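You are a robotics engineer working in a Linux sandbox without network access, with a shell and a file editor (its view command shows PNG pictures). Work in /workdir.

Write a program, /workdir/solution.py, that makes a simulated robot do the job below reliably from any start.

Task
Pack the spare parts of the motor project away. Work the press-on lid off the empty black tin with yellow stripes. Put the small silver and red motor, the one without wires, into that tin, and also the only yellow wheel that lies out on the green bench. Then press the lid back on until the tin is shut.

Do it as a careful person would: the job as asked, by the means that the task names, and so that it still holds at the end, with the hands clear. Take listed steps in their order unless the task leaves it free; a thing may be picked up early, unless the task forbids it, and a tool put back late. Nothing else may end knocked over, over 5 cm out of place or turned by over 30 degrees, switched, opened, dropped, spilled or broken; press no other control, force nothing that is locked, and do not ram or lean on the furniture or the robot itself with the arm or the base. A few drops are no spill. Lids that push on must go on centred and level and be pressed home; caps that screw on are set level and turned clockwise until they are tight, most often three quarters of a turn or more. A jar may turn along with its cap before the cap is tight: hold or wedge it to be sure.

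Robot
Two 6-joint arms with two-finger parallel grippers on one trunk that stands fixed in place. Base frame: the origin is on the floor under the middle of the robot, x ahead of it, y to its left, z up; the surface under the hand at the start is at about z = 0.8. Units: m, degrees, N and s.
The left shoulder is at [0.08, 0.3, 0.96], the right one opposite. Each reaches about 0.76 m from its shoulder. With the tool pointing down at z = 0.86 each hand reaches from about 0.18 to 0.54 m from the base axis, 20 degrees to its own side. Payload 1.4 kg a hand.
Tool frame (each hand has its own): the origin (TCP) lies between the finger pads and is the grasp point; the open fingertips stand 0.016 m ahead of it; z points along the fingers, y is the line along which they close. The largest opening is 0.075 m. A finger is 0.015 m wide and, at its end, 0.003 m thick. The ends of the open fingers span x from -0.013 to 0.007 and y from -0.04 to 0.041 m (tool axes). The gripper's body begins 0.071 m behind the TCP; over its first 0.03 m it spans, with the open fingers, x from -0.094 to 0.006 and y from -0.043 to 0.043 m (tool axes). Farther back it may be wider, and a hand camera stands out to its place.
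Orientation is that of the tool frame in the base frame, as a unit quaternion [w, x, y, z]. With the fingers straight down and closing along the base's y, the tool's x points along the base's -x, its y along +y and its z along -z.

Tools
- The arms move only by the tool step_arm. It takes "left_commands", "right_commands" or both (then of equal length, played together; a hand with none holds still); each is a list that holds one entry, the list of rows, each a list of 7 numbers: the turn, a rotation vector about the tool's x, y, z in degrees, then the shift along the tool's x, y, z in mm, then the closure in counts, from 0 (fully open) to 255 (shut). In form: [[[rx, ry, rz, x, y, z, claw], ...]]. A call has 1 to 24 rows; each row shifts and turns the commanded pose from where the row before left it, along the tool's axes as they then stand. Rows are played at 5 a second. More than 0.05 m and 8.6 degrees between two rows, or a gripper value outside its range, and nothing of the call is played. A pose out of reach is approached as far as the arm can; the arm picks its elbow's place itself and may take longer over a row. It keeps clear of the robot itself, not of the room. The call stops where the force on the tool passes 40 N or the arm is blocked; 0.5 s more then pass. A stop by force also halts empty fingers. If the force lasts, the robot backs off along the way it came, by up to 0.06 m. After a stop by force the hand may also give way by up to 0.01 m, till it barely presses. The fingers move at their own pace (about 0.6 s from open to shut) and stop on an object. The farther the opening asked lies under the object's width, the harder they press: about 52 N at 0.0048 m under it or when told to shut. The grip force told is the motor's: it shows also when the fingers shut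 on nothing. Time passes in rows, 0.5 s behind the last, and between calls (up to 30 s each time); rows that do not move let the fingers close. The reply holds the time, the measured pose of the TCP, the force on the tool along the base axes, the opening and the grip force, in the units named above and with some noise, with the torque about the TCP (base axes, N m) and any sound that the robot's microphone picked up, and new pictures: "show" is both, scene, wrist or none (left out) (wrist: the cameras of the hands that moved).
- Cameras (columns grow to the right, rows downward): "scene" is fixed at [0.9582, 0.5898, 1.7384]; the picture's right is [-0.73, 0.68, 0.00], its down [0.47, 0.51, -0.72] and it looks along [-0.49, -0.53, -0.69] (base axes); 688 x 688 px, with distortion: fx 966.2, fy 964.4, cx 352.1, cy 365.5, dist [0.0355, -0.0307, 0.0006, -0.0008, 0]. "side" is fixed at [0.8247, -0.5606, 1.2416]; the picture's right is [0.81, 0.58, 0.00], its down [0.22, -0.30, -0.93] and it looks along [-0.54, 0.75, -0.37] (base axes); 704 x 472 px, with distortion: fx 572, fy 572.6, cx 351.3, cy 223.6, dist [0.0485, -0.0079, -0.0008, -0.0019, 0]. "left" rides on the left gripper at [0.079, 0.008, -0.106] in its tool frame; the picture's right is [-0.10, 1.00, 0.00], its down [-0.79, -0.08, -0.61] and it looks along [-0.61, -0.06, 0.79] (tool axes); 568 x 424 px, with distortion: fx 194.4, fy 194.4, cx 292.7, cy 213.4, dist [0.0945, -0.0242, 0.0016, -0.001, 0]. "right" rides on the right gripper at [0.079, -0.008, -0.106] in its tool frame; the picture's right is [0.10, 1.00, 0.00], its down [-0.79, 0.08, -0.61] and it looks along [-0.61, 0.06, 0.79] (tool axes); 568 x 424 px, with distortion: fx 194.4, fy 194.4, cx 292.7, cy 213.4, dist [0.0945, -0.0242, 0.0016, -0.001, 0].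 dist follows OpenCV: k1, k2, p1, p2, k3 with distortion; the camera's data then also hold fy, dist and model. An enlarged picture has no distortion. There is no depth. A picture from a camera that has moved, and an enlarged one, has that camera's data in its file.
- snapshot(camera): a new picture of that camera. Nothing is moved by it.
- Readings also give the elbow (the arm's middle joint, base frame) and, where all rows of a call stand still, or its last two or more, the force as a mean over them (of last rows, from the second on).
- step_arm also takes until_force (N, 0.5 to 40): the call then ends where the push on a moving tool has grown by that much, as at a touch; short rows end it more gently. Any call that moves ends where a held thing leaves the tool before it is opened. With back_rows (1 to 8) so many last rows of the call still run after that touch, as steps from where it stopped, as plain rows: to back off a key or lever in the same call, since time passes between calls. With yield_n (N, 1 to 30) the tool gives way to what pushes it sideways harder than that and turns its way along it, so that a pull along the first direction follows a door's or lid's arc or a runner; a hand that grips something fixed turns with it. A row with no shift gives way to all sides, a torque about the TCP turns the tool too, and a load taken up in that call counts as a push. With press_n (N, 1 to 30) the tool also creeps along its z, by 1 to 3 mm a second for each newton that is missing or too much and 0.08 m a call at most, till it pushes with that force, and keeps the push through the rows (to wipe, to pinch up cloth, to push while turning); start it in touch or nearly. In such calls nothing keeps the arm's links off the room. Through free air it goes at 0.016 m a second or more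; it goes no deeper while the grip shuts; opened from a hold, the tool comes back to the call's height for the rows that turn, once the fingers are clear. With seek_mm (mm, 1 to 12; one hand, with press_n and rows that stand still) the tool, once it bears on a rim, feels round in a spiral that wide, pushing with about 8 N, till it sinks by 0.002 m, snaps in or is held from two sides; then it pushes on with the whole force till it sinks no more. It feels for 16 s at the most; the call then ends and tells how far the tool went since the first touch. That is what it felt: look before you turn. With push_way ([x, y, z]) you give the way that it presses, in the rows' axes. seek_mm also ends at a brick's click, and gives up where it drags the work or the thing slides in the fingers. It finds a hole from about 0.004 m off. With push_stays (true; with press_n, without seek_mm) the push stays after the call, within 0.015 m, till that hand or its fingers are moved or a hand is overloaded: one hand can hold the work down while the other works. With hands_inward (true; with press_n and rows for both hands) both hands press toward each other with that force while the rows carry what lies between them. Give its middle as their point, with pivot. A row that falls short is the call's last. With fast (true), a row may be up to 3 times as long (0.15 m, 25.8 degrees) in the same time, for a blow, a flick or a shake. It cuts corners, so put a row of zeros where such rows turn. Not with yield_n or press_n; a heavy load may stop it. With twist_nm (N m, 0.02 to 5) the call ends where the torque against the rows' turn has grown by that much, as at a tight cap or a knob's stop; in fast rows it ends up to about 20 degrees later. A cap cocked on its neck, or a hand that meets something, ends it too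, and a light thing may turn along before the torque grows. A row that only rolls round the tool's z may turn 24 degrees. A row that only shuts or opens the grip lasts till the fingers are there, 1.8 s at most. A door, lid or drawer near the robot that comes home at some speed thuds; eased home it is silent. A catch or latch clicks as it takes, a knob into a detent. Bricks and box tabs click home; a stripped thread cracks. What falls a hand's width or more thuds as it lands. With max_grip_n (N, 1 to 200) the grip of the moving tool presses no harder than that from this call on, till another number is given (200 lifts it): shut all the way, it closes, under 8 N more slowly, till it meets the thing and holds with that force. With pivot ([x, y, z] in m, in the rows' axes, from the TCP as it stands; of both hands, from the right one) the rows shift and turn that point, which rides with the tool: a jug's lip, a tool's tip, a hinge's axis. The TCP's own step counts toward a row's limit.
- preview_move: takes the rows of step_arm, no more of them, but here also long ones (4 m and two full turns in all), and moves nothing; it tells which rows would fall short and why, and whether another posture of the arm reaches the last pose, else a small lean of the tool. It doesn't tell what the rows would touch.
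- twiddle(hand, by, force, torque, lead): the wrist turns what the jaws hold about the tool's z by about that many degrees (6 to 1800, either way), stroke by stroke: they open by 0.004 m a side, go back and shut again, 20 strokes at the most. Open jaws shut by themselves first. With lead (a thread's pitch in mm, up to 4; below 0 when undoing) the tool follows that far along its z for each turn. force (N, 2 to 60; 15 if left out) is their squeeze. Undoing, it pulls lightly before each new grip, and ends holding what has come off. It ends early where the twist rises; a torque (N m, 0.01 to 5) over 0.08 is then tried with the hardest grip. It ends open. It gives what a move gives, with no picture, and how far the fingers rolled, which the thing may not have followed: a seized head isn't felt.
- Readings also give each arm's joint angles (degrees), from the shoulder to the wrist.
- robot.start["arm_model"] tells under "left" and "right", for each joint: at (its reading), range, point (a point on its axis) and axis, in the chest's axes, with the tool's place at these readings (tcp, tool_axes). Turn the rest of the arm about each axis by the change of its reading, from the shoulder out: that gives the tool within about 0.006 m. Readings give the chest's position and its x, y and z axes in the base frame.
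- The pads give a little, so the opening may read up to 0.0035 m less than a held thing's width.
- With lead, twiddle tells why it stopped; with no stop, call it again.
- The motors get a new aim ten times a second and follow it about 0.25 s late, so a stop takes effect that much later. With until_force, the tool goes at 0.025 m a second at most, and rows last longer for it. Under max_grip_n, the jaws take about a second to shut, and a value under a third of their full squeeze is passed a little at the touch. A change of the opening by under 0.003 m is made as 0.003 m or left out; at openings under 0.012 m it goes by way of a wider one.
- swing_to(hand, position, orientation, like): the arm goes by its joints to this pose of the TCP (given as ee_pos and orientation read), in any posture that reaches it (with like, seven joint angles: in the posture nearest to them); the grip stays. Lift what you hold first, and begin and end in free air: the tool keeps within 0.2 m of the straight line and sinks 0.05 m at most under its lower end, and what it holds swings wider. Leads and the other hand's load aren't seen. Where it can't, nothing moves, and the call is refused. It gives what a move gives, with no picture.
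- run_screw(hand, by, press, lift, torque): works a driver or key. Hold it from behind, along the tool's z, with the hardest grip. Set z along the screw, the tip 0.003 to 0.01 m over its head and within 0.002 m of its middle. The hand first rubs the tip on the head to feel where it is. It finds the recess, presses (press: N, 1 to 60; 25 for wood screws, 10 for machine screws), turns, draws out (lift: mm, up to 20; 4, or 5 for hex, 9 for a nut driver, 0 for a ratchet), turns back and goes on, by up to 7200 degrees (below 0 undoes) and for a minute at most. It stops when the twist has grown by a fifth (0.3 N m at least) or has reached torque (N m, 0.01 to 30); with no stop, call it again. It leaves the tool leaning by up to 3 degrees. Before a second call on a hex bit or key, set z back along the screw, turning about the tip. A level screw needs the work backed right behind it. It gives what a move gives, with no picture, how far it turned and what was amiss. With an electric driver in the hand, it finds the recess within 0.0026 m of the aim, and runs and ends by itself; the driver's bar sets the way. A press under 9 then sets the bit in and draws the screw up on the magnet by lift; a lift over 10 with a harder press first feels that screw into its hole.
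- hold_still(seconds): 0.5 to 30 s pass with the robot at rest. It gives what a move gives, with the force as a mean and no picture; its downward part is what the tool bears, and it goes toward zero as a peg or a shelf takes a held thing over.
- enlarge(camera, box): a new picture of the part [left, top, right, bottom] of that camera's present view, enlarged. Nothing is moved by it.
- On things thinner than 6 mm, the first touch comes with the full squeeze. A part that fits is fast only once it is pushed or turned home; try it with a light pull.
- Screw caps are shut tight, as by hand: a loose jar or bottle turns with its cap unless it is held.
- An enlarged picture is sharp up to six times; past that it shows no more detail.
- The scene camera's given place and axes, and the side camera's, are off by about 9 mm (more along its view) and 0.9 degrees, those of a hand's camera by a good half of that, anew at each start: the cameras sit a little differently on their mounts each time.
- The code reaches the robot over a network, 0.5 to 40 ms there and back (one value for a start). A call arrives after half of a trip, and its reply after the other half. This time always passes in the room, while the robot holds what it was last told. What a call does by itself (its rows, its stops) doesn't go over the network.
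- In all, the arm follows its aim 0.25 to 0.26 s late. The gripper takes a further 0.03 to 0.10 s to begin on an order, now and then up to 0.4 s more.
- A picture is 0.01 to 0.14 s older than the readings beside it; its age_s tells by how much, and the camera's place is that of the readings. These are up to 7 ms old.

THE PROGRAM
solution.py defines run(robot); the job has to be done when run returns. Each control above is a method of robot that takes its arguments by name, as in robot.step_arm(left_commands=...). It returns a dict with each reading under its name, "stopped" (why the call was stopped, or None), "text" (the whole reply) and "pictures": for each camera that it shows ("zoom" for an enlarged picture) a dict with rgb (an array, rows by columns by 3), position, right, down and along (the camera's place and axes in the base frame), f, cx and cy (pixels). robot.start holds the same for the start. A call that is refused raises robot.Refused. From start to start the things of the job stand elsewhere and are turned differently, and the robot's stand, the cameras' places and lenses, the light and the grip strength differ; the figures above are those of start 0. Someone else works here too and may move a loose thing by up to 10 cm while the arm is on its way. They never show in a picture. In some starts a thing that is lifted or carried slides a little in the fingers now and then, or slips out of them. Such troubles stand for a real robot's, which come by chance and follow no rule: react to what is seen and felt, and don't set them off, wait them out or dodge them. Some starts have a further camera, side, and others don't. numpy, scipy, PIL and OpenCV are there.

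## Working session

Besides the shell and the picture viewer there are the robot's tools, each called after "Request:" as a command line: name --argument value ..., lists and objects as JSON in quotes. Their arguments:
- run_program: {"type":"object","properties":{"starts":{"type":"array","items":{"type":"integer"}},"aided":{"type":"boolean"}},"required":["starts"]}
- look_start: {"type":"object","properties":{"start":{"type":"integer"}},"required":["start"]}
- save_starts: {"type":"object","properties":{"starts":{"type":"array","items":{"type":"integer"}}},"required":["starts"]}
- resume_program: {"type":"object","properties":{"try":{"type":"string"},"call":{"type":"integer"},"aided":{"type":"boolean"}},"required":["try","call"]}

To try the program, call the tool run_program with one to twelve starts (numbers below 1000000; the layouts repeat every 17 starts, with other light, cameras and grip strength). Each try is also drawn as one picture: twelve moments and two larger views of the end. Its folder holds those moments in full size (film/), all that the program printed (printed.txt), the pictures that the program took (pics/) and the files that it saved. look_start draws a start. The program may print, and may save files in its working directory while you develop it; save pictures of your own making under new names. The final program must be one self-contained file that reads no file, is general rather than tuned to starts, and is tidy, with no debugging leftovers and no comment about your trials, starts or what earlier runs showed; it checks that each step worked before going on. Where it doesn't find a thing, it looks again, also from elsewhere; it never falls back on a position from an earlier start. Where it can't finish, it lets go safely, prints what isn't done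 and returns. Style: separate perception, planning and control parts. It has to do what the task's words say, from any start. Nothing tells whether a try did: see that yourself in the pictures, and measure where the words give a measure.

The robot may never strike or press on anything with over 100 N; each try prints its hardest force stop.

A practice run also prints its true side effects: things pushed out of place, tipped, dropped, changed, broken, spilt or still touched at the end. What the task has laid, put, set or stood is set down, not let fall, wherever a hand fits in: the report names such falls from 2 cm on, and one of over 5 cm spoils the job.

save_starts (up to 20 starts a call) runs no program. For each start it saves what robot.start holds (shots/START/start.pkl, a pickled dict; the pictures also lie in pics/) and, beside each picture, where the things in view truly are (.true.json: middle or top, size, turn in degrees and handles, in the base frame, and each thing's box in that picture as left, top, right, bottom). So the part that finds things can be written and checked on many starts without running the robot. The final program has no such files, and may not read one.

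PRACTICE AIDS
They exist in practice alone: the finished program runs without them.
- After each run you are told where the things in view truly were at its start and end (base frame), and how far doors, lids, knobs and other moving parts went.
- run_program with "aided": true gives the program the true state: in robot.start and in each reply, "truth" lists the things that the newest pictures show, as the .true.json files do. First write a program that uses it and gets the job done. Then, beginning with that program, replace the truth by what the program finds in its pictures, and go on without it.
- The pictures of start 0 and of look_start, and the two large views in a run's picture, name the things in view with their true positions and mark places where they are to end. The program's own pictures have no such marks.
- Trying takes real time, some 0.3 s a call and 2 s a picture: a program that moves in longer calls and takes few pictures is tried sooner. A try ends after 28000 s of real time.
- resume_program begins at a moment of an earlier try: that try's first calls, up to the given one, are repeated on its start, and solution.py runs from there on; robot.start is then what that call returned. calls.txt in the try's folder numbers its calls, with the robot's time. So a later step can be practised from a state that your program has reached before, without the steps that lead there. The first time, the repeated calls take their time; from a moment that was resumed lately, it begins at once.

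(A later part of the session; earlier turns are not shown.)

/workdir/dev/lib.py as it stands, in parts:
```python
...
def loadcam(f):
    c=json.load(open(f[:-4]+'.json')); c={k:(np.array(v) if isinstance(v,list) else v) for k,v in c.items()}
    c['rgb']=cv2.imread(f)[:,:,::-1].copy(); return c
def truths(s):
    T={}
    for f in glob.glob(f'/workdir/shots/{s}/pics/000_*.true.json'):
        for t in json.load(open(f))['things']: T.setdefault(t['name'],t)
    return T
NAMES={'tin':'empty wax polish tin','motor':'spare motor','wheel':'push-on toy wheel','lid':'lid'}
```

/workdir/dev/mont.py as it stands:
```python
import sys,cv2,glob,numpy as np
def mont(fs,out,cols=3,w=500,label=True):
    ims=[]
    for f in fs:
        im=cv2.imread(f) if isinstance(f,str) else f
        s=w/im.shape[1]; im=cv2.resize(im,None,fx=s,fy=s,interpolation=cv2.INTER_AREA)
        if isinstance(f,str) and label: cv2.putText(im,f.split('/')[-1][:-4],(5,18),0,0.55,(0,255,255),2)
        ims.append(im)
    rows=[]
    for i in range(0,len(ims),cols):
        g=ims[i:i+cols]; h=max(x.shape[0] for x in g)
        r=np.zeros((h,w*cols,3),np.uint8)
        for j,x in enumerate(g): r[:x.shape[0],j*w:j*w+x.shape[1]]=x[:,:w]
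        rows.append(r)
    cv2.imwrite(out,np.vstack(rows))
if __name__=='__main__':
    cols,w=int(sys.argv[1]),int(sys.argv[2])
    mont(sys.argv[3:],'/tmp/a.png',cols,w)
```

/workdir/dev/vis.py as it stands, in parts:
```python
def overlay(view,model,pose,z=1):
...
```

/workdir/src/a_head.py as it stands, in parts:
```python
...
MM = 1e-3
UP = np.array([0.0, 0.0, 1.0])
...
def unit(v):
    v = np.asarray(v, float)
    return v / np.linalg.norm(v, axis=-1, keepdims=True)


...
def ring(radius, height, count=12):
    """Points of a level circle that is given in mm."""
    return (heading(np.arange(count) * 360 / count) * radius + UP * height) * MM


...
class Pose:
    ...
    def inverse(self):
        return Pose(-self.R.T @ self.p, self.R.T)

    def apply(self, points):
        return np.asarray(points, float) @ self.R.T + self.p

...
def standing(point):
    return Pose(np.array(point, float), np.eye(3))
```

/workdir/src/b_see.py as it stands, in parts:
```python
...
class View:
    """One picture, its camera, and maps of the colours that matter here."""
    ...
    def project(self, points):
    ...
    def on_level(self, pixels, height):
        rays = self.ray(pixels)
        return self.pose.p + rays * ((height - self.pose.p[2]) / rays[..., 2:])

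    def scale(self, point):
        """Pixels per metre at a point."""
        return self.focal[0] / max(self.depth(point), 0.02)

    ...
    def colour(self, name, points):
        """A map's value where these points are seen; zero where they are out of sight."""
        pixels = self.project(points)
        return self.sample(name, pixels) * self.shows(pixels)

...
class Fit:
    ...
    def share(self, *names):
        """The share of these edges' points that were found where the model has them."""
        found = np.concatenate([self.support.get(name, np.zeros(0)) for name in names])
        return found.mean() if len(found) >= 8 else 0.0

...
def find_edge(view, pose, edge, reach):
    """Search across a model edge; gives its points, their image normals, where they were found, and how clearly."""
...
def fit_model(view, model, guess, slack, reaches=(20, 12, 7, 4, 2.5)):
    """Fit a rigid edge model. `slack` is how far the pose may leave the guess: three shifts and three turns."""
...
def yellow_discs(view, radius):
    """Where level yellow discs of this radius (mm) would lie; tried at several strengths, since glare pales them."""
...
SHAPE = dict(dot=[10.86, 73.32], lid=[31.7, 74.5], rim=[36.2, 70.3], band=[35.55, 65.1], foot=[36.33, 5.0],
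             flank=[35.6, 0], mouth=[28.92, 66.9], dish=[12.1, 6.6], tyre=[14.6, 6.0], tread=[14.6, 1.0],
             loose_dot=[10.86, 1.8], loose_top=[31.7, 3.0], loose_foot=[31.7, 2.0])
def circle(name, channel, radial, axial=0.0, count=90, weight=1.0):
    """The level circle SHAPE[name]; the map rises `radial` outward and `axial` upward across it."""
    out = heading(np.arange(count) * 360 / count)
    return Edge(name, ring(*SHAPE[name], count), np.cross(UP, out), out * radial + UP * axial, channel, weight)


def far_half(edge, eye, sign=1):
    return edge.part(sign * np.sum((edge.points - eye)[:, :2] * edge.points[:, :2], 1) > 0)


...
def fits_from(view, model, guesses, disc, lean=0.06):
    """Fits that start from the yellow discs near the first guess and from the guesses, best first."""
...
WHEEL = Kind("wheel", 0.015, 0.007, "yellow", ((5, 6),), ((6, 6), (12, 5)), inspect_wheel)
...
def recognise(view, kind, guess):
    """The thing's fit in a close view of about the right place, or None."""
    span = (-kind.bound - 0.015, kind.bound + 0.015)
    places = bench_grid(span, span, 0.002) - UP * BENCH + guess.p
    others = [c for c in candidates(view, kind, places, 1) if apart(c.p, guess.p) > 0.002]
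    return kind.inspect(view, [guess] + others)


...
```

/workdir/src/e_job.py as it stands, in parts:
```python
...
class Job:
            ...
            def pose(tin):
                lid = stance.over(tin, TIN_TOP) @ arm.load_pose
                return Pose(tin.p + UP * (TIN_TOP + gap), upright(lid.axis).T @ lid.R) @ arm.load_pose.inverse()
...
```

```bash
cd /workdir; cat src/e_job.py; cat dev/debug.py dev/build.py dev/lib.py dev/x1.py
```

```text
# ---------------------------------------------------------------- the job

@dataclass(frozen=True)
class Grip:
    """How a thing is taken off the bench: the opening, the squeeze, the widths that mean it is held."""
    opening: float
    force: float
    widths: tuple
    tilts: tuple
    yaws: tuple
    play: float


GRIPS = {
    LID: Grip(0.075, 25, (0.065, 0.074), (20, 14, 26, 32), ANY_YAW, 0.0015),
    MOTOR: Grip(0.046, 30, (0.013, 0.026), (20, 10, 0, 30, -10, 38, -20, -30), LENGTHWISE, 0.003),
    WHEEL: Grip(0.050, 25, (0.022, 0.033), (20, 10, 0, 30, -10, 38, -20), ANY_YAW, 0.002),
}
ENTRY_TILTS = (23, 28, 33, 38)
WORK_AREA = bench_grid((0.20, 0.70), (-0.48, 0.48), 0.003)
LOOKOUTS = ((0.42, 0.10), (0.42, 0.34), (0.32, 0.12), (0.48, 0.22))


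class Job:
    def __init__(self, robot):
        self.robot = robot
        self.arms = [Arm(robot, "left"), Arm(robot, "right")]
        self.fixed_cameras = [name for name in ("scene", "side") if name in robot.start["pictures"]]
        self.known = {}
        self.tin_fit = None
        self.parked = set()
        self.pry_height = 0.0685

    # -- finding things

    def spot(self, kind, wide, enlarge, places, count):
        """The thing's fit among the likeliest places of a wide view, or None."""
        for guess in candidates(wide, kind, places, count):
            close = enlarge(guess.p + kind.middle, kind.bound + 0.015)
            fit = close and recognise(close, kind, guess)
            log_fit(kind, close, guess, fit)  #D
            if fit and abs(fit.pose.p[2] - BENCH) < 0.03:
                return fit
        return None

    def spot_from_afar(self, kind, camera, count):
        wide = View(self.robot.snapshot(camera=camera)["pictures"][camera])
        return self.spot(kind, wide, lambda point, half: View(close_up(self.robot, camera, wide, point, half)), WORK_AREA, count)

    def spot_by_hand(self, kind, arm, count, places=WORK_AREA):
        return self.spot(kind, arm.wide_view(), arm.close_view, places, count)

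    def glance(self, kind):
        """Look for a thing with every camera, as they stand."""
        for count in (1, 3):
            fits = itertools.chain((self.spot_from_afar(kind, name, count) for name in self.fixed_cameras),
                                   (self.spot_by_hand(kind, arm, count) for arm in self.arms))
            fit = next(filter(None, fits), None)
            if fit:
                return self.note(kind, fit)
        return None

    def find(self, kind):
        """Where a thing was last seen; if that is not known, search for it, also from other places."""
        if kind in self.known or self.glance(kind):
            return self.known[kind]
        for (x, y), arm in itertools.product(LOOKOUTS, self.arms):
            place = standing([x, y * arm.outward, BENCH])
            self.hover(arm, Stance(bearing(place.p - arm.links.base), 10).over(place, HOVER + 0.02))
            if self.glance(kind):
                return self.known[kind]
        raise Setback(f"the {kind.name} is nowhere to be seen")

    def note(self, kind, fit):
        if kind is TIN:
            self.tin_fit = fit
        self.known[kind] = Pose(fit.pose.p, fit.pose.R if kind is MOTOR else np.eye(3))
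        return self.known[kind]

    @property
    def tin_is_open(self):
        return "dot" not in self.tin_fit.support

    def look(self, arm, kind, floor=None):
        """Measure a thing with a hand's camera. `floor` is the bench's height, if the hand has felt it."""
        guess = self.known.pop(kind)
        view = arm.close_view(guess.p + kind.middle, kind.bound + 0.012)
        if view:
            arm.hide_load(view)
        fit = view and recognise(view, kind, guess)
        log_fit(kind, view, guess, fit, arm)  #D
        fit = fit or self.spot_by_hand(kind, arm, 2, WORK_AREA[apart(WORK_AREA, guess.p) < 0.16])
        if not fit:
            raise Setback(f"the {kind.name} is not where it was")
        if floor is not None:
            eye, top = arm.camera, UP * kind.height * 0.8
            sight = fit.pose.p + top - eye
            fit.pose.p = eye + sight * (floor + top[2] - eye[2]) / sight[2] - top
        elif kind is not MOTOR:
            fit.pose = arm.level_by(fit.pose)
        return self.note(kind, fit)

    def obstacles(self, but=None):
        return [(kind, pose) for kind, pose in self.known.items() if kind is not but]

    # -- bringing a hand to a thing

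    def park(self, arm):
        if arm not in self.parked:
            arm.rise()
            arm.travel(Stance(-25 * arm.outward, 0).over(standing([0.33, 0.37 * arm.outward, BENCH]), HOVER + 0.03))
            self.parked.add(arm)

    def hover(self, arm, pose):
        for other in self.arms:
            if other is not arm:
                self.park(other)
        self.parked.discard(arm)
        arm.rise()
        arm.travel(pose)

    def engage(self, kind, plan):
        """Bring a hand over a thing, following it if it has been moved; `plan` picks the arm and its stance."""
        for _ in range(4):
            thing = on_bench(self.find(kind))
            arm, stance = plan(thing)
            dbg("engage", kind.name, arm.side, stance, thing.p)  #D
            self.hover(arm, stance.over(thing, HOVER))
            seen = self.look(arm, kind)
            if apart(seen.p, thing.p) < 0.025 and seen.angle_to(thing) < 20:
                return arm, stance
        raise Setback(f"the {kind.name} keeps moving")

    def best_stance(self, arms, name, *args, **options):
        stances = [(arm, choose_stance(arm.links, *args, **options)) for arm in arms]
        stances = [(arm, stance) for arm, stance in stances if stance]
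        if not stances:
            raise Setback(f"the {name} is out of reach")
        return max(stances, key=lambda pair: pair[1].merit)

    def line_up(self, arm, kind, aim, tolerance):
        """Go to aim(thing), and look and correct until the hand is seen to be there."""
        for _ in range(4):
            arm.place(aim(self.known[kind]), tolerance)
            target = aim(self.look(arm, kind))
            error = target.apply(TIP) - arm.tip
            dbg("  line_up", kind.name, "h %.1f" % ((arm.tip[2] - self.known[kind].p[2]) / MM), "err", error / MM, "ang %.1f" % arm.pose.angle_to(target))  #D
            if apart(error, 0) > 0.02:
                raise Setback(f"the {kind.name} has moved")
            if kind is MOTOR or np.linalg.norm(error) < 2.5 * tolerance and arm.pose.angle_to(target) < 1.5:
                return

    # -- taking and laying down

    def holder(self, kind):
        """The arm that holds this thing, if one still does."""
        for arm in self.arms:
            if arm.load is kind:
                low, high = GRIPS[kind].widths
                if low < arm.width < high:
                    return arm
                arm.load = None
        return None

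    def check_held(self, kind):
        if not self.holder(kind):
            raise Setback(f"the {kind.name} is not in the hand")

    def entry_stance(self, arm, tin):
        return choose_stance(arm.links, tin, 0.035, ENTRY_TILTS)

    def fetch(self, kind):
        """Take a thing off the bench, with a hand that also reaches the tin if there is one."""
        grip = GRIPS[kind]

        def plan(thing):
            options = dict(yaws=grip.yaws, width=grip.opening, obstacles=self.obstacles(kind))
            able = [arm for arm in self.arms if choose_stance(arm.links, thing, 0.002, grip.tilts, **options)]
            fully = [arm for arm in able if self.entry_stance(arm, tin)]
            return self.best_stance(fully or able, kind.name, thing, 0.002, grip.tilts, **options)

        tin = self.find(TIN)
        arm, stance = self.engage(kind, plan)
        stance.ahead = 0.003 * np.sign(stance.tilt)
        arm.grip(grip.opening)
        self.line_up(arm, kind, lambda thing: stance.over(thing, 0.050), 0.003)
        self.line_up(arm, kind, lambda thing: stance.over(thing, kind.height + 0.008), grip.play / 2)
        start = 0.010 if kind is MOTOR else 0.003
        for _ in range(4):
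            floor = arm.touch_down(stance.over(self.known[kind], stance.heel + start), start + 0.018) - stance.heel
            dbg("  floor", "%.1f" % ((floor - self.known[kind].p[2]) / MM))  #D
            error = stance.over(self.look(arm, kind, floor), 0).apply(TIP) - arm.tip
            dbg("  at bench", kind.name, error @ arm.pose.R[:, 1] / MM, apart(error, 0) / MM)  #D
            if apart(error, 0) > 0.02:
                raise Setback(f"the {kind.name} has moved")
            if abs(error @ arm.pose.R[:, 1]) < 1.5 * grip.play and apart(error, 0) < 0.003:
                break
            arm.slide(arm.pose.moved(UP * 0.006))
            arm.place(stance.over(self.known[kind], stance.heel + 0.006), grip.play / 2)
            start = 0.002
        arm.grip(0, grip.force)
        arm.load, arm.load_pose = kind, arm.pose.inverse() @ self.known.pop(kind)
        dbg("  gripped", kind.name, arm.width)  #D
        self.check_held(kind)
        arm.rise()
        self.check_held(kind)
        return arm

    def lay_down(self, arm, shared=False):
        """Set what the hand holds down on bare bench; `shared` means that both hands should reach it there."""
        kind, grip = arm.load, GRIPS[arm.load]
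        bases = [a.links.base for a in (self.arms if shared else [arm])]
        spots = rank_spots(arm.tip, self.obstacles(), bases, kind.radius + 0.06)
        yaws = LENGTHWISE if shared else ANY_YAW
        for _ in range(6):
            bare = looks_bare(arm.wide_view(), spots, kind.radius + 0.015)
            dbg("  spots", len(spots), bare.sum())  #D
            spot = stance = None
            for spot in map(standing, spots[np.argsort(~bare, kind="stable")][:12]):
                stance = choose_stance(arm.links, spot, 0.002, grip.tilts[:4], yaws, grip.opening, self.obstacles())
                if stance:
                    break
            if not stance:
                break
            self.hover(arm, stance.over(spot, HOVER))
            if looks_bare(arm.wide_view(), spot.p[None], kind.radius + 0.012)[0]:
                arm.place(stance.over(spot, 0.022), 0.003)
                floor = arm.touch_down(stance.over(spot, 0.020), 0.045) - stance.heel
                self.check_held(kind)
                arm.grip(grip.opening)
                laid = arm.pose @ arm.load_pose
                self.known[kind] = Pose(np.array([*laid.p[:2], floor]), yawed(bearing(laid.R[:, 0])) if kind is MOTOR else np.eye(3))
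                arm.load = None
                arm.rise(0.05, 0.006)
                self.look(arm, kind)
                return
            spots = spots[apart(spots, spot.p) > 0.05]
        raise Setback(f"no bare place was found for the {kind.name}")

    # -- the steps

    def engage_tin(self, arms):
        return self.engage(TIN, lambda tin: self.best_stance(arms, "tin", tin, TIN_TOP, GRIPS[LID].tilts))

    def pry_lid(self, arm, stance):
        """Wedge the fingertips into the seam under the lid until it comes off; the grip's width tells where they are."""
        def aim(height):
            offset = self.tin_fit.offset
            return lambda tin: stance.over(tin if offset is None else tin.moved(offset), height)

        arm.grip(0.075)
        self.line_up(arm, TIN, aim(0.094), 0.002)
        self.line_up(arm, TIN, aim(0.081), 0.0008)
        for _ in range(12):
            self.line_up(arm, TIN, aim(self.pry_height), 0.0005)
            tin, grasp = self.known[TIN], arm.pose
            arm.sounds = ""
            arm.grip(0.063)
            width = arm.width
            dbg("  pry", "%.1f" % (self.pry_height / MM), "seen %.1f" % ((grasp.apply(TIP)[2] - tin.p[2]) / MM), width, arm.sounds)  #D
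            if width > 0.066 and (width < 0.0703 or "pop" in arm.sounds):
                arm.load, arm.load_pose = LID, grasp.inverse() @ tin.moved(UP * TIN_TOP)
                arm.slide(grasp.moved(UP * 0.016), 0.004)
                self.check_held(LID)
                if "pop" in arm.sounds or self.look(arm, TIN).p[2] < tin.p[2] + 0.006:
                    arm.rise()
                    self.check_held(LID)
                    return
                arm.load, self.known[TIN] = None, tin
                arm.slide(grasp, 0.004)
            arm.grip(0.075)
            self.pry_height += 0.0008 if width > 0.0694 else -0.0011
        raise Setback("the lid does not come off")

    def open_tin(self):
        if not self.holder(LID):
            arm, stance = self.engage_tin(self.arms)
            if self.tin_is_open:
                return
            self.pry_lid(arm, stance)
            self.look(arm, TIN)
        self.lay_down(self.holder(LID))

    def stow(self, kind):
        arm = self.holder(kind) or self.fetch(kind)
        if not self.entry_stance(arm, self.find(TIN)):
            self.lay_down(arm, shared=True)
            arm = self.fetch(kind)
        _, stance = self.engage(TIN, lambda tin: self.best_stance([arm], "tin", tin, 0.035, ENTRY_TILTS))
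        self.line_up(arm, TIN, lambda tin: stance.over(tin, TIN_TOP + 0.022), 0.0012)
        if not self.tin_is_open:
            raise Setback("the tin is not open")
        self.check_held(kind)
        opening = arm.width + 0.006
        depth, stance.ahead = deepest_entry(stance.tilt, opening)
        above = arm.pose
        arm.slide(stance.over(self.known[TIN], TIN_TOP - depth), 0.005)
        dbg("  in tin", depth, stance.ahead, self.known[TIN].inverse().apply(arm.tip) / MM, arm.width)  #D
        self.check_held(kind)
        arm.grip(opening)
        arm.load = None
        dbg("  released", arm.width, arm.sounds)  #D
        arm.slide(above, 0.006)
        arm.rise()

    def seat_lid(self, arm):
        """Lay the held lid on the tin, centred and level."""
        def aim(gap):
            def pose(tin):
                lid = stance.over(tin, TIN_TOP) @ arm.load_pose
                return Pose(tin.p + UP * (TIN_TOP + gap), upright(lid.axis).T @ lid.R) @ arm.load_pose.inverse()
            return pose

        def measure_lid():
            guess = arm.pose @ arm.load_pose
            view = arm.close_view(guess.p, 0.040)
            fit = inspect_lid(view, [guess])
            log_fit(LID, view, guess, fit, arm)  #D
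            if fit:
                arm.load_pose = arm.pose.inverse() @ fit.pose
            dbg("  lid in hand", fit and arm.load_pose.p / MM, fit and fit.pose.lean)  #D

        measure_lid()
        _, stance = self.engage_tin([arm])
        measure_lid()
        self.line_up(arm, TIN, aim(0.030), 0.001)
        self.line_up(arm, TIN, aim(0.018), 0.0005)
        measure_lid()
        arm.place(aim(0.006)(self.known[TIN]), 0.0004)
        arm.sounds = ""
        arm.touch_down(aim(0.004)(self.known[TIN]))
        dbg("  seated", self.known[TIN].inverse().apply((arm.pose @ arm.load_pose).p) / MM, arm.width)  #D
        self.check_held(LID)
        arm.grip(0.075)
        arm.load = None
        arm.rise(TIN_TOP + 0.025, 0.005)
        return stance

    def press_lid(self, arm, stance):
        """Press the lid's middle with the shut fingertips, ever harder, until it snaps home."""
        stance.ahead = 0.004
        self.look(arm, TIN)
        dbg("  before press", self.tin_fit.offset)  #D
        arm.grip(0, 30)
        arm.place(stance.over(self.known[TIN], TIN_TOP + 0.013), 0.001)
        arm.touch_down(stance.over(self.known[TIN], TIN_TOP + 0.009))
        for force in (12, 18, 24, 30, 35):
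            arm.push_down(force)
            dbg("  press", force, arm.sounds)  #D
            if "snap" in arm.sounds:
                break
        arm.push_down(0)
        arm.rise(TIN_TOP + 0.03)
        arm.grip(0.075)

    def shut_tin(self):
        arm = self.holder(LID)
        if not arm:
            self.find(TIN)
            if self.tin_is_open:
                arm = self.fetch(LID)
            else:
                arm, stance = self.engage_tin(self.arms)
                self.pry_lid(arm, stance)
        stance = self.seat_lid(arm)
        self.press_lid(arm, stance)
        self.look(arm, TIN)
        if "snap" not in arm.sounds or self.tin_is_open or self.tin_fit.offset is not None:
            raise Setback("the lid has not snapped home")

    # -- the course of the job

    def prepare(self):
        for arm in self.arms:
            for _ in range(4):
                if arm.calibrate():
                    break
                arm.travel(arm.pose.moved([0.02, 0, 0.02]))
        for arm in self.arms:
            self.park(arm)
        for kind in (TIN, MOTOR, WHEEL):
            self.glance(kind)

    def recover(self):
        """Get the hands free and up, keeping hold of what they carry."""
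        for kind in GRIPS:
            self.holder(kind)
        for arm in self.arms:
            if arm.load is None and arm.width > 0.06:
                arm.grip(0.075)
            arm.rise()
            if arm.load is None:
                arm.grip(0.075)

    def persist(self, step, tries=6):
        for _ in range(tries):
            try:
                step()
                return True
            except (Setback, self.robot.Refused) as setback:
                print(f"Setback: {setback}")
                try:
                    self.recover()
                except (Setback, self.robot.Refused) as further:
                    print(f"Setback: {further}")
        return False

    def clear_hands(self):
        for arm in self.arms:
            if arm.load and self.holder(arm.load):
                self.lay_down(arm)
            self.park(arm)

    def do(self):
        steps = [("getting ready", self.prepare),
                 ("taking the lid off", self.open_tin),
                 ("putting the motor in", lambda: self.stow(MOTOR)),
                 ("putting the wheel in", lambda: self.stow(WHEEL)),
                 ("pressing the lid on", self.shut_tin)]
        while steps and self.persist(steps[0][1]):
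            dbg("DONE", steps[0][0])  #D
            steps.pop(0)
        self.persist(self.clear_hands)
        print("Not done: " + ", ".join(name for name, _ in steps) if steps else "The parts are packed and the tin is shut.")


def run(robot):
    robot = Spy(robot)  #D
    Job(robot).do()
    finish()  #D
import pickle
np.set_printoptions(precision=2, suppress=True, linewidth=200)
STATS, LOG, SPY = [], [], {"n": 0, "truth": {}, "t": 0, "pic": None}
class Spy:
    def __init__(s, r): s._r = r; s.start = r.start; s.Refused = r.Refused
    def __getattr__(s, name):
        def call(**k):
            SPY["n"] += 1
            r = getattr(s._r, name)(**k)
            SPY["t"] = r.get("time_s", SPY["t"])
            for c in r.get("pictures", {}): SPY["pic"] = "%03d_%s" % (SPY["n"], c)
            for t in r.get("truth", []): SPY["truth"][t["name"]] = t
            return r
        return call
def dbg(*a): print("[%d]" % SPY["n"], *a)
def log_fit(kind, view, guess, fit, arm=None):
    if not view: return
    tp = lambda p: (p.p.copy(), p.R.copy())
    sh = fit and {n: round(float(fit.share(n)), 2) for n in fit.support}
    LOG.append(dict(pic=SPY["pic"], kind=kind.name, cam=tp(view.pose), guess=tp(guess), fit=fit and tp(fit.pose), share=sh,
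                    hidden=np.packbits(view.hidden), tool=arm and tp(arm.pose), side=arm and arm.side, load=arm and arm.load and arm.load.name,
                    skew=arm and turn_vector(arm.skew.R), truth={k: v for k, v in SPY["truth"].items() if k in ("lid", "empty wax polish tin", "spare motor", "push-on toy wheel")}))
    dbg("    see", kind.name, SPY["pic"], fit and fit.pose.p / MM, fit and "lean %.1f" % fit.pose.lean, sh and " ".join("%s %d" % (k, v * 100) for k, v in sh.items()))
def finish():
    pickle.dump(LOG, open("log.pkl", "wb"))
    S = np.array(STATS or [(0, 0, 0)])
    print("calls", SPY["n"], "t", SPY["t"], "looks", len(LOG), "place: n", len(S), "iters %.1f" % S[:, 0].mean(), "unsettled", int((S[:, 1] > S[:, 2]).sum()))
    print("." * 900)
import glob,sys,re
parts=[open(f).read() for f in sorted(glob.glob('/workdir/src/[a-e]_*.py'))]
src=''.join(parts)
if 'final' in sys.argv:
    src=''.join(l for l in src.splitlines(True) if not l.rstrip().endswith('#D'))
else:
    src+='\n\n'+open('/workdir/dev/debug.py').read()
    for a in sys.argv[1:]: src+='\n'+open(a).read()
open('/workdir/solution.py','w').write(src); compile(src,'s','exec'); print(len(src.splitlines()),'lines')
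import sys,glob,json,pickle,os
sys.path.insert(0,'/workdir/dev')
from mont import mont
for _f in sorted(glob.glob('/workdir/src/[a-e]_*.py')): exec(compile(open(_f).read(),_f,'exec'))
exec(open('/workdir/dev/vis.py').read())
np.set_printoptions(precision=3,suppress=True,linewidth=180)
def loadcam(f):
    c=json.load(open(f[:-4]+'.json')); c={k:(np.array(v) if isinstance(v,list) else v) for k,v in c.items()}
    c['rgb']=cv2.imread(f)[:,:,::-1].copy(); return c
def truths(s):
    T={}
    for f in glob.glob(f'/workdir/shots/{s}/pics/000_*.true.json'):
        for t in json.load(open(f))['things']: T.setdefault(t['name'],t)
    return T
NAMES={'tin':'empty wax polish tin','motor':'spare motor','wheel':'push-on toy wheel','lid':'lid'}
def place2(A,target,tol,mode,gain):
    A.slide(target); E=[]
    for k in range(12):
        error=target.apply(TIP)-A.tip; E.append(np.abs(error).max()/MM); J=A.links.forward(A.joints)[1]
        tw=turn_vector(target.R@A.pose.R.T); ang=np.degrees(np.linalg.norm(tw))
        if ang<1.0 and np.abs(error).max()<tol: break
        full=np.linalg.solve(J,[*(target.p-A.pose.p),*tw]); ch=np.zeros(6)
        if ang>1.0 or mode=='full': ch=full
        elif mode=='123' or (mode=='134' and np.abs(error).max()>0.0022): ch[:3]=np.linalg.solve(J[:3,:3],error)
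        elif mode=='134': ch[[0,2,3]]=np.linalg.solve(J[:3][:,[0,2,3]],error)
        elif mode=='ls':
            W=np.array([1,0.5,1,1,1,0.01]); Jw=J*W; M=np.vstack([Jw[:3],Jw[3:]*0.03]); ch=W*np.linalg.lstsq(M,[*error,*(tw*0.03)],rcond=None)[0]
        elif mode=='back': ch[:3]=np.linalg.solve(J[:3,:3],error)
        ch[np.abs(ch*np.linalg.norm(J[:3],axis=0))<tol*0.5]*=(ang>1.0)
        A.trim=np.clip(A.trim+gain*ch,-A.MOST_TRIM,A.MOST_TRIM)
        if mode=='back': q=A.joints; d=np.radians([0.4,-1.0,0.6,0.6,0.4,0.4]); A._follow([q+d,q+d,q+d*.5,q+d*.15,q])
        else: A._follow([A.joints])
    return E
def run(robot):
    robot=Spy(robot); A=Arm(robot,'left')
    T=standing([0.455,0.1,0.8]); st=Stance(-30,20)
    A.travel(st.over(T,0.13))
    lo=[0.1,0.45,0.17,0.15,0.1,0.1]
    for mode,play,gain in (('123',[0]*6,0.9),('123',lo,0.7),('134',lo,0.7),('ls',lo,0.7),('back',lo,0.8)):
        rng=np.random.default_rng(1); A.PLAY=np.radians(play); R=[]
        for i in range(9):
            tg=st.over(T.moved(rng.normal(size=3)*0.002),0.13-0.012*(i%3)); R.append(place2(A,tg,0.0005,mode,gain))
        print(mode,gain,[len(e) for e in R],'first',np.round([e[0] for e in R],1),'worst later %.1f'%max(max(e[1:] or [0]) for e in R),'trim',np.degrees(A.trim))
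    print('.'*900)
```

```bash
cd /workdir; cat dev/vis.py; cat dev/t_obj.py; ls runs/025_start0/pics | head -80; head -c 6000 runs/025_start0/printed.txt
```

```text
def overlay(view,model,pose,z=1):
    im=np.ascontiguousarray(view.rgb[:,:,::-1]).copy(); im[view.hidden>0]//=2
    if z!=1: im=cv2.resize(im,None,fx=z,fy=z,interpolation=cv2.INTER_CUBIC)
    for e in model(pose.inverse().apply(view.pose.p)):
        if len(e.points):
            for u in view.project(pose.apply(e.points)):
                if np.abs(u).max()<5000: cv2.circle(im,tuple(int(round(a)) for a in (u+0.5)*z-0.5),1,(0,0,255),-1)
    return im
from lib import *
import time
ims=[]
def draw_motor(v,f):
    im=v.rgb[:,:,::-1].copy()
    for P,c in ((MOTOR_CAP,(255,255,0)),(MOTOR_CAN,(255,0,255)),(MOTOR_CAN[MOTOR_CAN[:,2]>0.015],(0,255,255))):
        cv2.polylines(im,[cv2.convexHull(v.project(f.pose.apply(P)).astype(np.int32))],True,c,1)
    return im
if __name__=='__main__':
  for s in (0,3,6,7,13,14):
    d=pickle.load(open(f'../runs/007_start{s}/data.pkl','rb')); T=truths(s)
    for x in d['shots']:
        if x['tag']!='obj': continue
        k=MOTOR if x['h']=='right' else WHEEL; v=View(x['zoom']); g=standing([*T[NAMES[k.name]]['centre'][:2],0.8]); t0=time.time()
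        f=recognise(v,k,g)
        print(s,k.name,None if f is None else ((f.pose.p-g.p)/MM,round(f.pose.lean,1),round(bearing(f.pose.R[:,0])),{n:round(f.share(n),2) for n in f.support}),round(time.time()-t0,2))
        if f: ims.append(draw_motor(v,f) if k is MOTOR else overlay(v,wheel,f.pose))
  for n in (210,228,243,263,280):
    v=View(loadcam(f'../runs/023_start4/pics/{n}_zoom.png')); g=standing(v.on_level(v.size/2,0.865)-UP*0.065); t0=time.time()
    f=recognise(v,OPEN_TIN,g)
    print(n,None if f is None else (f.pose.p,round(f.pose.lean,1),{n:round(f.share(n),2) for n in f.support}),round(time.time()-t0,2),recognise(v,SHUT_TIN,g))
    if f: ims.append(overlay(v,open_tin,f.pose))
  mont(ims[:6]+ims[-2:],'/tmp/a.png',4,480)
000_left.json
000_left.png
000_right.json
000_right.png
000_scene.json
000_scene.png
000_side.json
000_side.png
001_left.json
001_left.png
002_right.json
002_right.png
003_zoom.json
003_zoom.png
004_zoom.json
004_zoom.png
010_scene.json
010_scene.png
011_zoom.json
011_zoom.png
012_scene.json
012_scene.png
013_zoom.json
013_zoom.png
014_side.json
014_side.png
015_zoom.json
015_zoom.png
016_left.json
016_left.png
017_zoom.json
017_zoom.png
018_right.json
018_right.png
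019_zoom.json
019_zoom.png
020_scene.json
020_scene.png
021_zoom.json
021_zoom.png
022_zoom.json
022_zoom.png
023_zoom.json
023_zoom.png
024_side.json
024_side.png
025_zoom.json
025_zoom.png
026_zoom.json
026_zoom.png
027_scene.json
027_scene.png
028_zoom.json
028_zoom.png
029_side.json
029_side.png
030_zoom.json
030_zoom.png
031_left.json
031_left.png
032_zoom.json
032_zoom.png
033_right.json
033_right.png
034_zoom.json
034_zoom.png
035_scene.json
035_scene.png
036_zoom.json
036_zoom.png
037_zoom.json
037_zoom.png
038_zoom.json
038_zoom.png
039_side.json
039_side.png
040_zoom.json
040_zoom.png
041_zoom.json
041_zoom.png
[10]     see tin 010_zoom [460.18  26.74 824.32] lean 0.8 rim 100 band 100 foot 94 flank 56 dot 100
[12]     see motor 012_zoom [ 480.59 -201.28  743.7 ] lean 0.0 cap 92 top 95 alone 92
[14]     see motor 014_zoom [ 483.17 -106.09  764.67] lean 0.0 cap 79 top 98 alone 90
[16]     see motor 016_zoom None None None
[18]     see motor 018_zoom None None None
[20]     see motor 020_zoom [ 480.6  -201.27  743.7 ] lean 0.0 cap 92 top 95 alone 92
[21]     see motor 021_zoom None None None
[22]     see motor 022_zoom None None None
[24]     see motor 024_zoom [ 483.2  -106.11  764.67] lean 0.0 cap 79 top 98 alone 90
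[25]     see motor 025_zoom [667.8  -27.64 808.83] lean 0.0 cap 59 top 95 alone 19
[27]     see wheel 027_zoom None None None
[29]     see wheel 029_zoom None None None
[31]     see wheel 031_zoom None None None
[33]     see wheel 033_zoom None None None
[35]     see wheel 035_zoom None None None
[36]     see wheel 036_zoom None None None
[37]     see wheel 037_zoom None None None
[39]     see wheel 039_zoom None None None
[40]     see wheel 040_zoom None None None
[41]     see wheel 041_zoom None None None
[43]     see wheel 043_zoom None None None
[44]     see wheel 044_zoom None None None
[45]     see wheel 045_zoom None None None
[47]     see wheel 047_zoom None None None
[48]     see wheel 048_zoom None None None
[49]     see wheel 049_zoom None None None
[49] DONE getting ready
[49] engage tin left Stance(yaw=-30, tilt=20, ahead=0.0, merit=np.float64(45.33163549943488)) [0.46 0.03 0.8 ]
[51]     see tin 051_zoom [446.21  21.43 799.64] lean 3.3 rim 99 band 100 foot 82 flank 75 lid 100 dot 100
[54]     see tin 054_zoom [452.72  21.6  799.45] lean 0.1 rim 99 band 100 foot 93 flank 67 lid 100 dot 100
[54]   line_up tin h 94.2 err [-0.98 -0.83 -0.24] ang 0.7
[61]     see tin 061_zoom [454.16  23.58 799.32] lean 0.0 rim 100 band 100 foot 93 flank 67 lid 100 dot 100
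[61]   line_up tin h 80.5 err [1.63 1.12 0.47] ang 0.2
[66]     see tin 066_zoom [454.66  23.88 799.28] lean 0.0 rim 99 band 100 foot 93 flank 67 lid 100 dot 100
[66]   line_up tin h 81.3 err [ 0.1  -0.26 -0.29] ang 0.1
[76]     see tin 076_zoom [454.67  23.69 798.97] lean 0.0 rim 93 band 100 foot 93 flank 71 lid 100 dot 100
[76]   line_up tin h 67.9 err [-0.59 -1.42  0.65] ang 0.6
[86]     see tin 086_zoom [454.31  23.44 798.99] lean 0.0 rim 98 band 100 foot 93 flank 73 lid 100 dot 100
[86]   line_up tin h 70.6 err [-2.27 -0.32 -2.1 ] ang 0.5
[96]     see tin 096_zoom [453.55  21.44 799.77] lean 0.2 rim 98 band 100 foot 95 flank 71 lid 100 dot 100
[96]   line_up tin h 68.7 err [-0.03 -1.68 -0.16] ang 0.7
[106]     see tin 106_zoom [452.84  21.9  799.06] lean 0.2 rim 99 band 100 foot 95 flank 69 lid 100 dot 100
[106]   line_up tin h 71.6 err [-1.13  2.14 -3.13] ang 0.4
[107]   pry 68.5 seen 71.6 0.0684 
[109]     see tin 109_zoom None None None
[111]     see tin 111_zoom [448.31  21.79 810.68] lean 1.4 rim 96 band 100 foot 98 flank 88 lid 100 dot 100
[123]     see tin 123_zoom [450.    22.28 799.2 ] lean 1.4 rim 98 band 100 foot 95 flank 90 lid 100 dot 100
[123]   line_up tin h 67.3 err [-5.05  0.79  0.11] ang 1.3
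[133]     see tin 133_zoom [446.79  21.62 798.65] lean 0.1 rim 98 band 100 foot 95 flank 83 lid 100 dot 100
[133]   line_up tin h 67.4 err [ 0.22 -0.43 -0.03] ang 0.3
[134]   pry 67.4 seen 67.4 0.0702 
[136]     see tin 136_zoom None None None
[138]     see tin 138_zoom [437.9   25.31 805.77] lean 1.8 rim 96 band 100 foot 98 flank 88 lid 100 dot 100
[150]     see tin 150_zoom [441.83  24.65 799.56] lean 1.8 rim 97 band 100 foot 93 flank 89 lid 96 dot 100
[150]   line_up tin h 69.4 err [-9.18  3.67 -1.24] ang 1.8
[160]     see tin 160_zoom [438.25  25.53 798.8 ] lean 0.0 rim 95 band 100 foot 95 flank 90 lid 100 dot 100
[160]   line_up tin h 69.4 err [-1.87 -0.72 -1.19] ang 0.4
[170]     see tin 170_zoom [439.    26.52 799.17] lean 0.1 rim 98 band 100 foot 95 flank 85 lid 100 dot 100
[170]   line_up tin h 67.5 err [-0.18 -0.01  0.69] ang 0.3
[171]   pry 68.2 seen 67.5 0.0702 
[173]     see tin 173_zoom [429.57  34.3  804.41] lean 2.1 rim 93 band 100 foot 95 flank 88 mouth 0
[175]     see tin 175_zoom None None None
[177]     see tin 177_zoom [423.86  40.35 832.98] lean 2.7 rim 62 band 100 foot 98 flank 88 lid 100 dot 100
[178]     see tin 178_zoom [424.76  39.9  834.15] lean 1.5 rim 56 band 100 foot 0 flank 95 dot 97
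Setback: the tin is not where it was
[182]   spots 277 11
[186]   spots 256 45
[190]   spots 235 4
[194]   spots 221 20
[198]   spots 210 2
[202]   spots 194 0
Setback: no bare place was found for the lid
[209]   spots 277 36
[213]   spots 256 62
[217]   spots 235 13
[221]   spots 222 45
[225]   spots 203 46
[229]   spots 193 22
Setback: no bare place was found for the lid
[236]   spots 277 11
[240]   spots 256 24
[244]   spots 235 4
[248]   spots 226 2
[252]   spots 220 1
[256]   spots 219 0
Setback: no bare place was found for the lid
[263]   spots 277 22
[267]   spots 256 41
[271]   spots 237 63
[275]   spots 222 12
[279]   spots 210 42
[283]   spots 195 5
Setback: no bare place was found for the lid
[290]   spots 277 24
[294]   spots 256 54
[298]   spots 235 19
[302]   spots 220 42
[306]   spots 211 46
[310]   spots 196 2
Setback: no bare place was found for the lid
[317]   spots 277 30
[321]   spots 256 13
[325]   spots 236 44
[329]   spots 215 46
[333]   spots 202 26
[337]   spots 190 25
Setback: no bare place was found for the lid
[344]   spots 277 11
[348]   spots 256 44
[352]   spots 236 12
[356]   spots 217 3
[360]   spots 210 0
[364]   spots 193 49
Setback: no bare place was found for the lid
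[371]   spots 277 64
[375]   spots 259 58
[379]   spots 238 61
[383]   spots 223 44
[387]   spots 208 33
[391]   spots 199 60
Setback: no bare place was found for the lid
[398]   spots 277 33
[402]   spots 256 61
[406]   spots 235 23
[410]   spots 221 55
[414]   spots 213 29
[418]   spots 198 2
Setback: no bare place was found for the lid
[425]   spots 277 23
[429]   spots 256 9
[433]   spots 236 31
[43
```

```bash
cd /workdir; cat runs/025_start0/calls.txt | head -50; cat shots/0/pics/000_scene.true.json | head -c 3000
```

```text
1 0.1 s snapshot
2 0.1 s snapshot
3 0.2 s enlarge
4 0.2 s enlarge
5 1.6 s step_arm
6 4.1 s step_arm
7 5.5 s step_arm
8 8.0 s step_arm
9 8.0 s snapshot
10 8.8 s enlarge
11 9.1 s snapshot
12 9.3 s enlarge
13 9.5 s snapshot
14 9.7 s enlarge
15 9.9 s snapshot
16 10.0 s enlarge
17 10.2 s snapshot
18 10.4 s enlarge
19 10.7 s snapshot
20 10.9 s enlarge
21 11.0 s enlarge
22 11.3 s enlarge
23 11.5 s snapshot
24 11.7 s enlarge
25 11.8 s enlarge
26 12.0 s snapshot
27 12.4 s enlarge
28 12.6 s snapshot
29 12.9 s enlarge
30 13.1 s snapshot
31 13.3 s enlarge
32 13.5 s snapshot
33 13.8 s enlarge
34 13.9 s snapshot
35 14.2 s enlarge
36 14.4 s enlarge
37 14.6 s enlarge
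38 14.7 s snapshot
39 15.1 s enlarge
40 15.2 s enlarge
41 15.4 s enlarge
42 15.5 s snapshot
43 15.8 s enlarge
44 16.0 s enlarge
45 16.1 s enlarge
46 16.2 s snapshot
47 16.5 s enlarge
48 16.7 s enlarge
49 16.8 s enlarge
50 21.1 s step_arm
{"time_s": 0.0, "things": [{"name": "empty wax polish tin", "centre": [0.455, 0.015, 0.835], "size": [0.072, 0.072, 0.071], "yaw": -75.0, "tilt": 0, "foot_top_z": [0.8, 0.871], "box": [305, 419, 367, 503]}, {"name": "spare motor", "centre": [0.515, -0.152, 0.808], "size": [0.016, 0.02, 0.029], "yaw": -90.0, "tilt": 90, "foot_top_z": [0.8, 0.816], "box": [205, 415, 228, 438]}, {"name": "push-on toy wheel", "centre": [0.524, 0.12, 0.803], "size": [0.03, 0.029, 0.007], "yaw": -104.0, "tilt": 0, "foot_top_z": [0.8, 0.807], "box": [342, 549, 367, 574]}, {"name": "lolly stick", "centre": [0.603, 0.425, 0.801], "size": [0.114, 0.01, 0.002], "yaw": -92.0, "tilt": 0, "foot_top_z": [0.8, 0.802]}, {"name": "white motor lead", "centre": [0.664, -0.252, 0.809], "corners": [[0.672, -0.233, 0.817], [0.672, -0.233, 0.817], [0.654, -0.271, 0.801], [0.654, -0.271, 0.801]], "top_z": 0.818}, {"name": "wood offcut", "centre": [0.63, -0.44, 0.805], "size": [0.026, 0.011, 0.01], "yaw": -75.0, "tilt": 0, "foot_top_z": [0.8, 0.81], "box": [14, 351, 35, 367]}, {"name": "lolly stick", "centre": [0.625, 0.44, 0.801], "size": [0.114, 0.01, 0.002], "yaw": -87.0, "tilt": 0, "foot_top_z": [0.8, 0.802]}, {"name": "lid", "centre": [0.455, 0.015, 0.873], "size": [0.071, 0.071, 0.004], "yaw": -75.0, "tilt": 0, "foot_top_z": [0.872, 0.875], "box": [309, 419, 364, 461]}, {"name": "wired motor", "centre": [0.675, -0.223, 0.808], "size": [0.016, 0.02, 0.029], "yaw": 90.0, "tilt": 90, "foot_top_z": [0.8, 0.816], "box": [67, 450, 91, 474]}, {"name": "blue motor lead", "centre":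 [0.683, -0.256, 0.809], "corners": [[0.69, -0.279, 0.801], [0.678, -0.233, 0.817], [0.678, -0.233, 0.817], [0.69, -0.279, 0.801]], "top_z": 0.818, "box": [46, 447, 71, 454]}, {"name": "hot glue stick", "centre": [0.679, 0.381, 0.803], "size": [0.007, 0.007, 0.1], "yaw": -171.0, "tilt": 90, "foot_top_z": [0.799, 0.808]}, {"name": "hot glue stick", "centre": [0.696, 0.365, 0.803], "size": [0.007, 0.007, 0.1], "yaw": 177.0, "tilt": 90, "foot_top_z": [0.799, 0.808]}, {"name": "sawn pine block", "centre": [0.7, -0.385, 0.81], "size": [0.09, 0.045, 0.02], "yaw": 5.0, "tilt": 0, "foot_top_z": [0.8, 0.82], "box": [-16, 371, 37, 430]}, {"name": "wood offcut", "centre": [0.615, -0.53, 0.805], "size": [0.018, 0.015, 0.01], "yaw": -35.0, "tilt": 0, "foot_top_z": [0.8, 0.81], "box": [-5, 316, 10, 329]}, {"name": "hot glue stick", "centre": [0.717, 0.37, 0.803], "size": [0.007, 0.007, 0.1], "yaw": 4.0, "tilt": 90, "foot_top_z": [0.799, 0.808]}, {"name": "ringed propeller", "centre": [0.669, -0.083, 0.816], "size": [0.046, 0.045, 0.006], "yaw": -90.0, "tilt": 0, "foot_top_z": [0.813, 0.819], "box": [126, 504, 165, 538]}]}
```

```bash
cd /workdir/dev; cat > t_w2.py <<'E'
from lib import *
T=truths(0); ims=[]
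for n in ('028','030'):
    c=loadcam(f'../runs/025_start0/pics/{n}_zoom.png'); v=View(c); print(n,v.size,c['f'],v.scale(np.array([.524,.12,.8]))*MM)
    g=standing(v.on_level(v.size/2,0.8035)-UP*0.0035); print('guess',g.p/MM)
    print('discs',[d/MM for d in yellow_discs(v,SHAPE['dish'][0])])
    for f in fits_from(v,wheel,[g],'dish'):
        print(f.pose.p/MM,f.pose.lean,{k:round(f.share(k),2) for k in f.support},[v.colour("light", f.pose.apply(ring(r, 6))).mean() for r in (8, 13.4)])
        ims.append(overlay(v,wheel,f.pose))
mont(ims[:4],'/tmp/a.png',2,600)
E
python3 t_w2.py
```

```text
028 [688 688] 12563.0 11.30327078968203
guess [514.848 115.962 800.   ]
discs [array([517.315, 118.723, 809.473])]
[514.104 115.367 796.267] 0.7139520564549625 {'dish': np.float64(1.0), 'tyre': np.float64(0.24), 'tread': np.float64(0.11)} [np.float32(0.8268265), np.float32(0.31438926)]
[514.047 115.307 796.152] 0.7257588936281787 {'dish': np.float64(1.0), 'tyre': np.float64(0.24), 'tread': np.float64(0.11)} [np.float32(0.8268315), np.float32(0.31438056)]
030 [704 474] 6617.0 7.870376667856656
guess [513.334 142.689 800.   ]
discs [array([506.78 , 158.848, 793.199])]
[516.433 137.6   799.357] 0.9019689359988019 {'dish': np.float64(1.0), 'tyre': np.float64(0.22), 'tread': np.float64(0.0)} [np.float32(0.7774677), np.float32(0.6386599)]
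[516.06  138.45  798.831] 0.9579250108587448 {'dish': np.float64(1.0), 'tyre': np.float64(0.17), 'tread': np.float64(0.0)} [np.float32(0.77779466), np.float32(0.6381701)]
```

View /tmp/a.png

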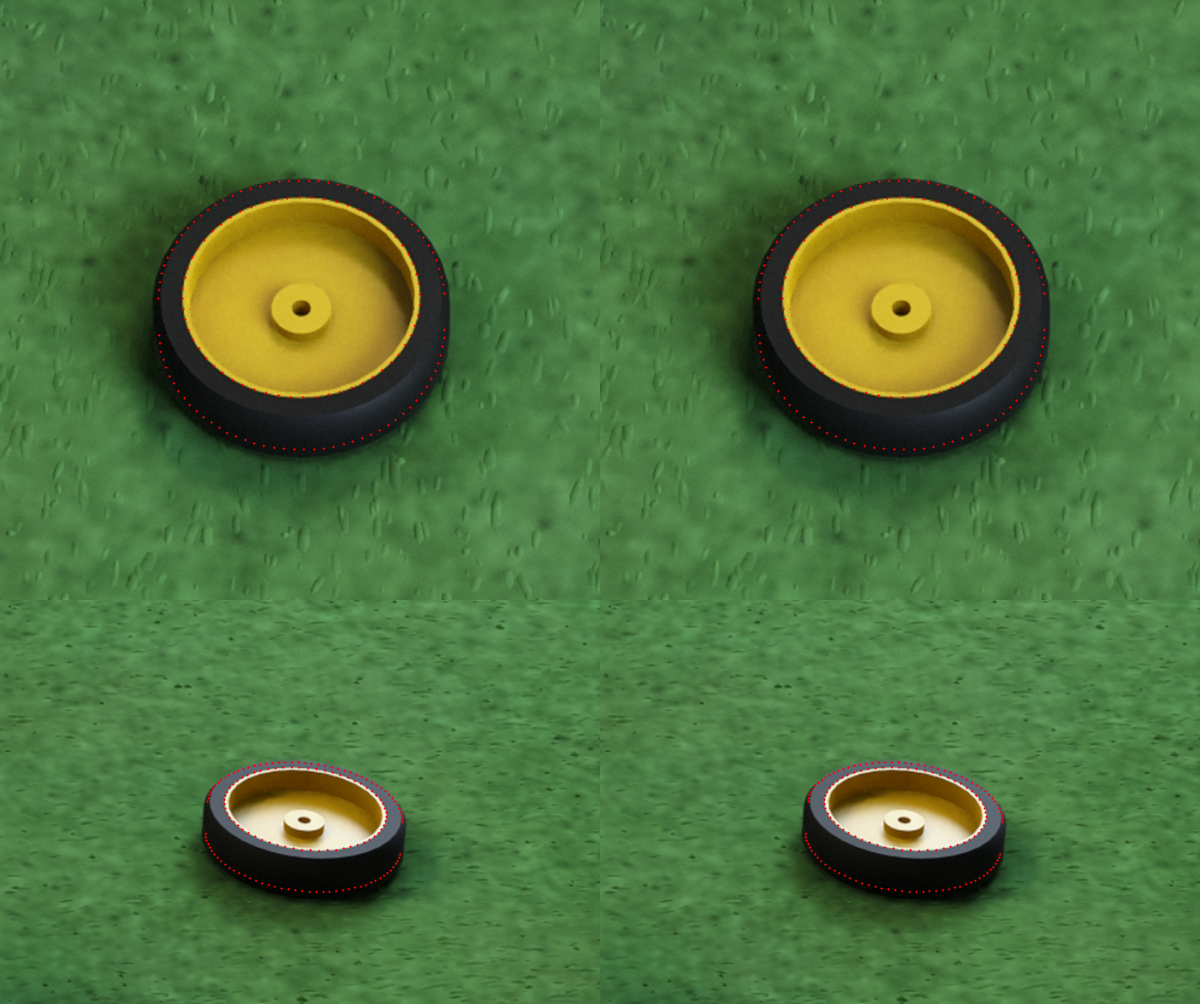

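```bash
cd /workdir/dev; cat > t_w3.py <<'E'
from lib import *
from scipy.optimize import least_squares
views=[]
for n in ('028','030'):
    v=View(loadcam(f'../runs/025_start0/pics/{n}_zoom.png')); g=standing(v.on_level(v.size/2,0.8035)-UP*0.0035); views.append((v,g))
for s in (0,3,6,7,13,14):
    d=pickle.load(open(f'../runs/007_start{s}/data.pkl','rb')); T=truths(s)
    for x in d['shots']:
        if x['tag']=='obj' and x['h']=='left': views.append((View(x['zoom']),standing([*T[NAMES['wheel']]['centre'][:2],0.8])))
fits=[]
for v,g in views:
    f=recognise(v,WHEEL,g) or fits_from(v,wheel,[g],'dish')[0]
    f=fit_model(v,lambda e:[circle("dish","light",-1,count=90)],f.pose,[0.05]*3+[0.05,0.05,1e-4],(7,4,2.5))
    fits.append(f)
    out=[]
    for name,sg in (('tyre',1),('tread',-1)):
        eye=f.pose.inverse().apply(v.pose.p); e=far_half(circle(name,'bench',1),eye,sg)
        P,N,F,C=find_edge(v,f.pose,e,v.scale(g.p)*0.0015)
        def res(x):
            Q=unit(P*[1,1,0])*x[0]*MM+UP*x[1]*MM
            return np.sum((v.project(f.pose.apply(Q))-F)*N,1)*np.sqrt(C)
        r=least_squares(res,SHAPE[name],loss='soft_l1',f_scale=0.5); out.append((name,r.x.round(2),np.std(r.fun).round(2)))
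    el=np.degrees(np.arctan2(eye[2],np.hypot(*eye[:2])))
    print('el %.0f scale %.1f'%(el,v.scale(g.p)*MM),f.pose.p/MM,'lean %.1f'%f.pose.lean,out)
E
python3 t_w3.py
```

```text
el 56 scale 11.2 [514.225 115.495 796.498] lean 0.6 [('tyre', array([15.03,  5.55]), np.float64(0.32)), ('tread', array([15.14,  0.55]), np.float64(0.57))]
el 31 scale 7.7 [516.319 137.865 799.19 ] lean 0.9 [('tyre', array([14.71,  6.24]), np.float64(0.64)), ('tread', array([14.84, -0.05]), np.float64(0.69))]
el 51 scale 5.3 [468.911 308.891 801.444] lean 2.5 [('tyre', array([14.81,  5.32]), np.float64(0.25)), ('tread', array([14.95,  0.92]), np.float64(0.48))]
el 54 scale 5.3 [531.541 147.508 800.015] lean 5.2 [('tyre', array([14.84,  5.51]), np.float64(0.45)), ('tread', array([14.89,  0.78]), np.float64(0.46))]
el 51 scale 5.3 [474.094 263.713 801.723] lean 1.0 [('tyre', array([14.89,  5.46]), np.float64(0.35)), ('tread', array([14.94,  0.72]), np.float64(0.37))]
el 51 scale 5.3 [490.074 229.807 790.059] lean 2.4 [('tyre', array([14.98,  5.39]), np.float64(0.27)), ('tread', array([15.06,  0.87]), np.float64(0.38))]
```

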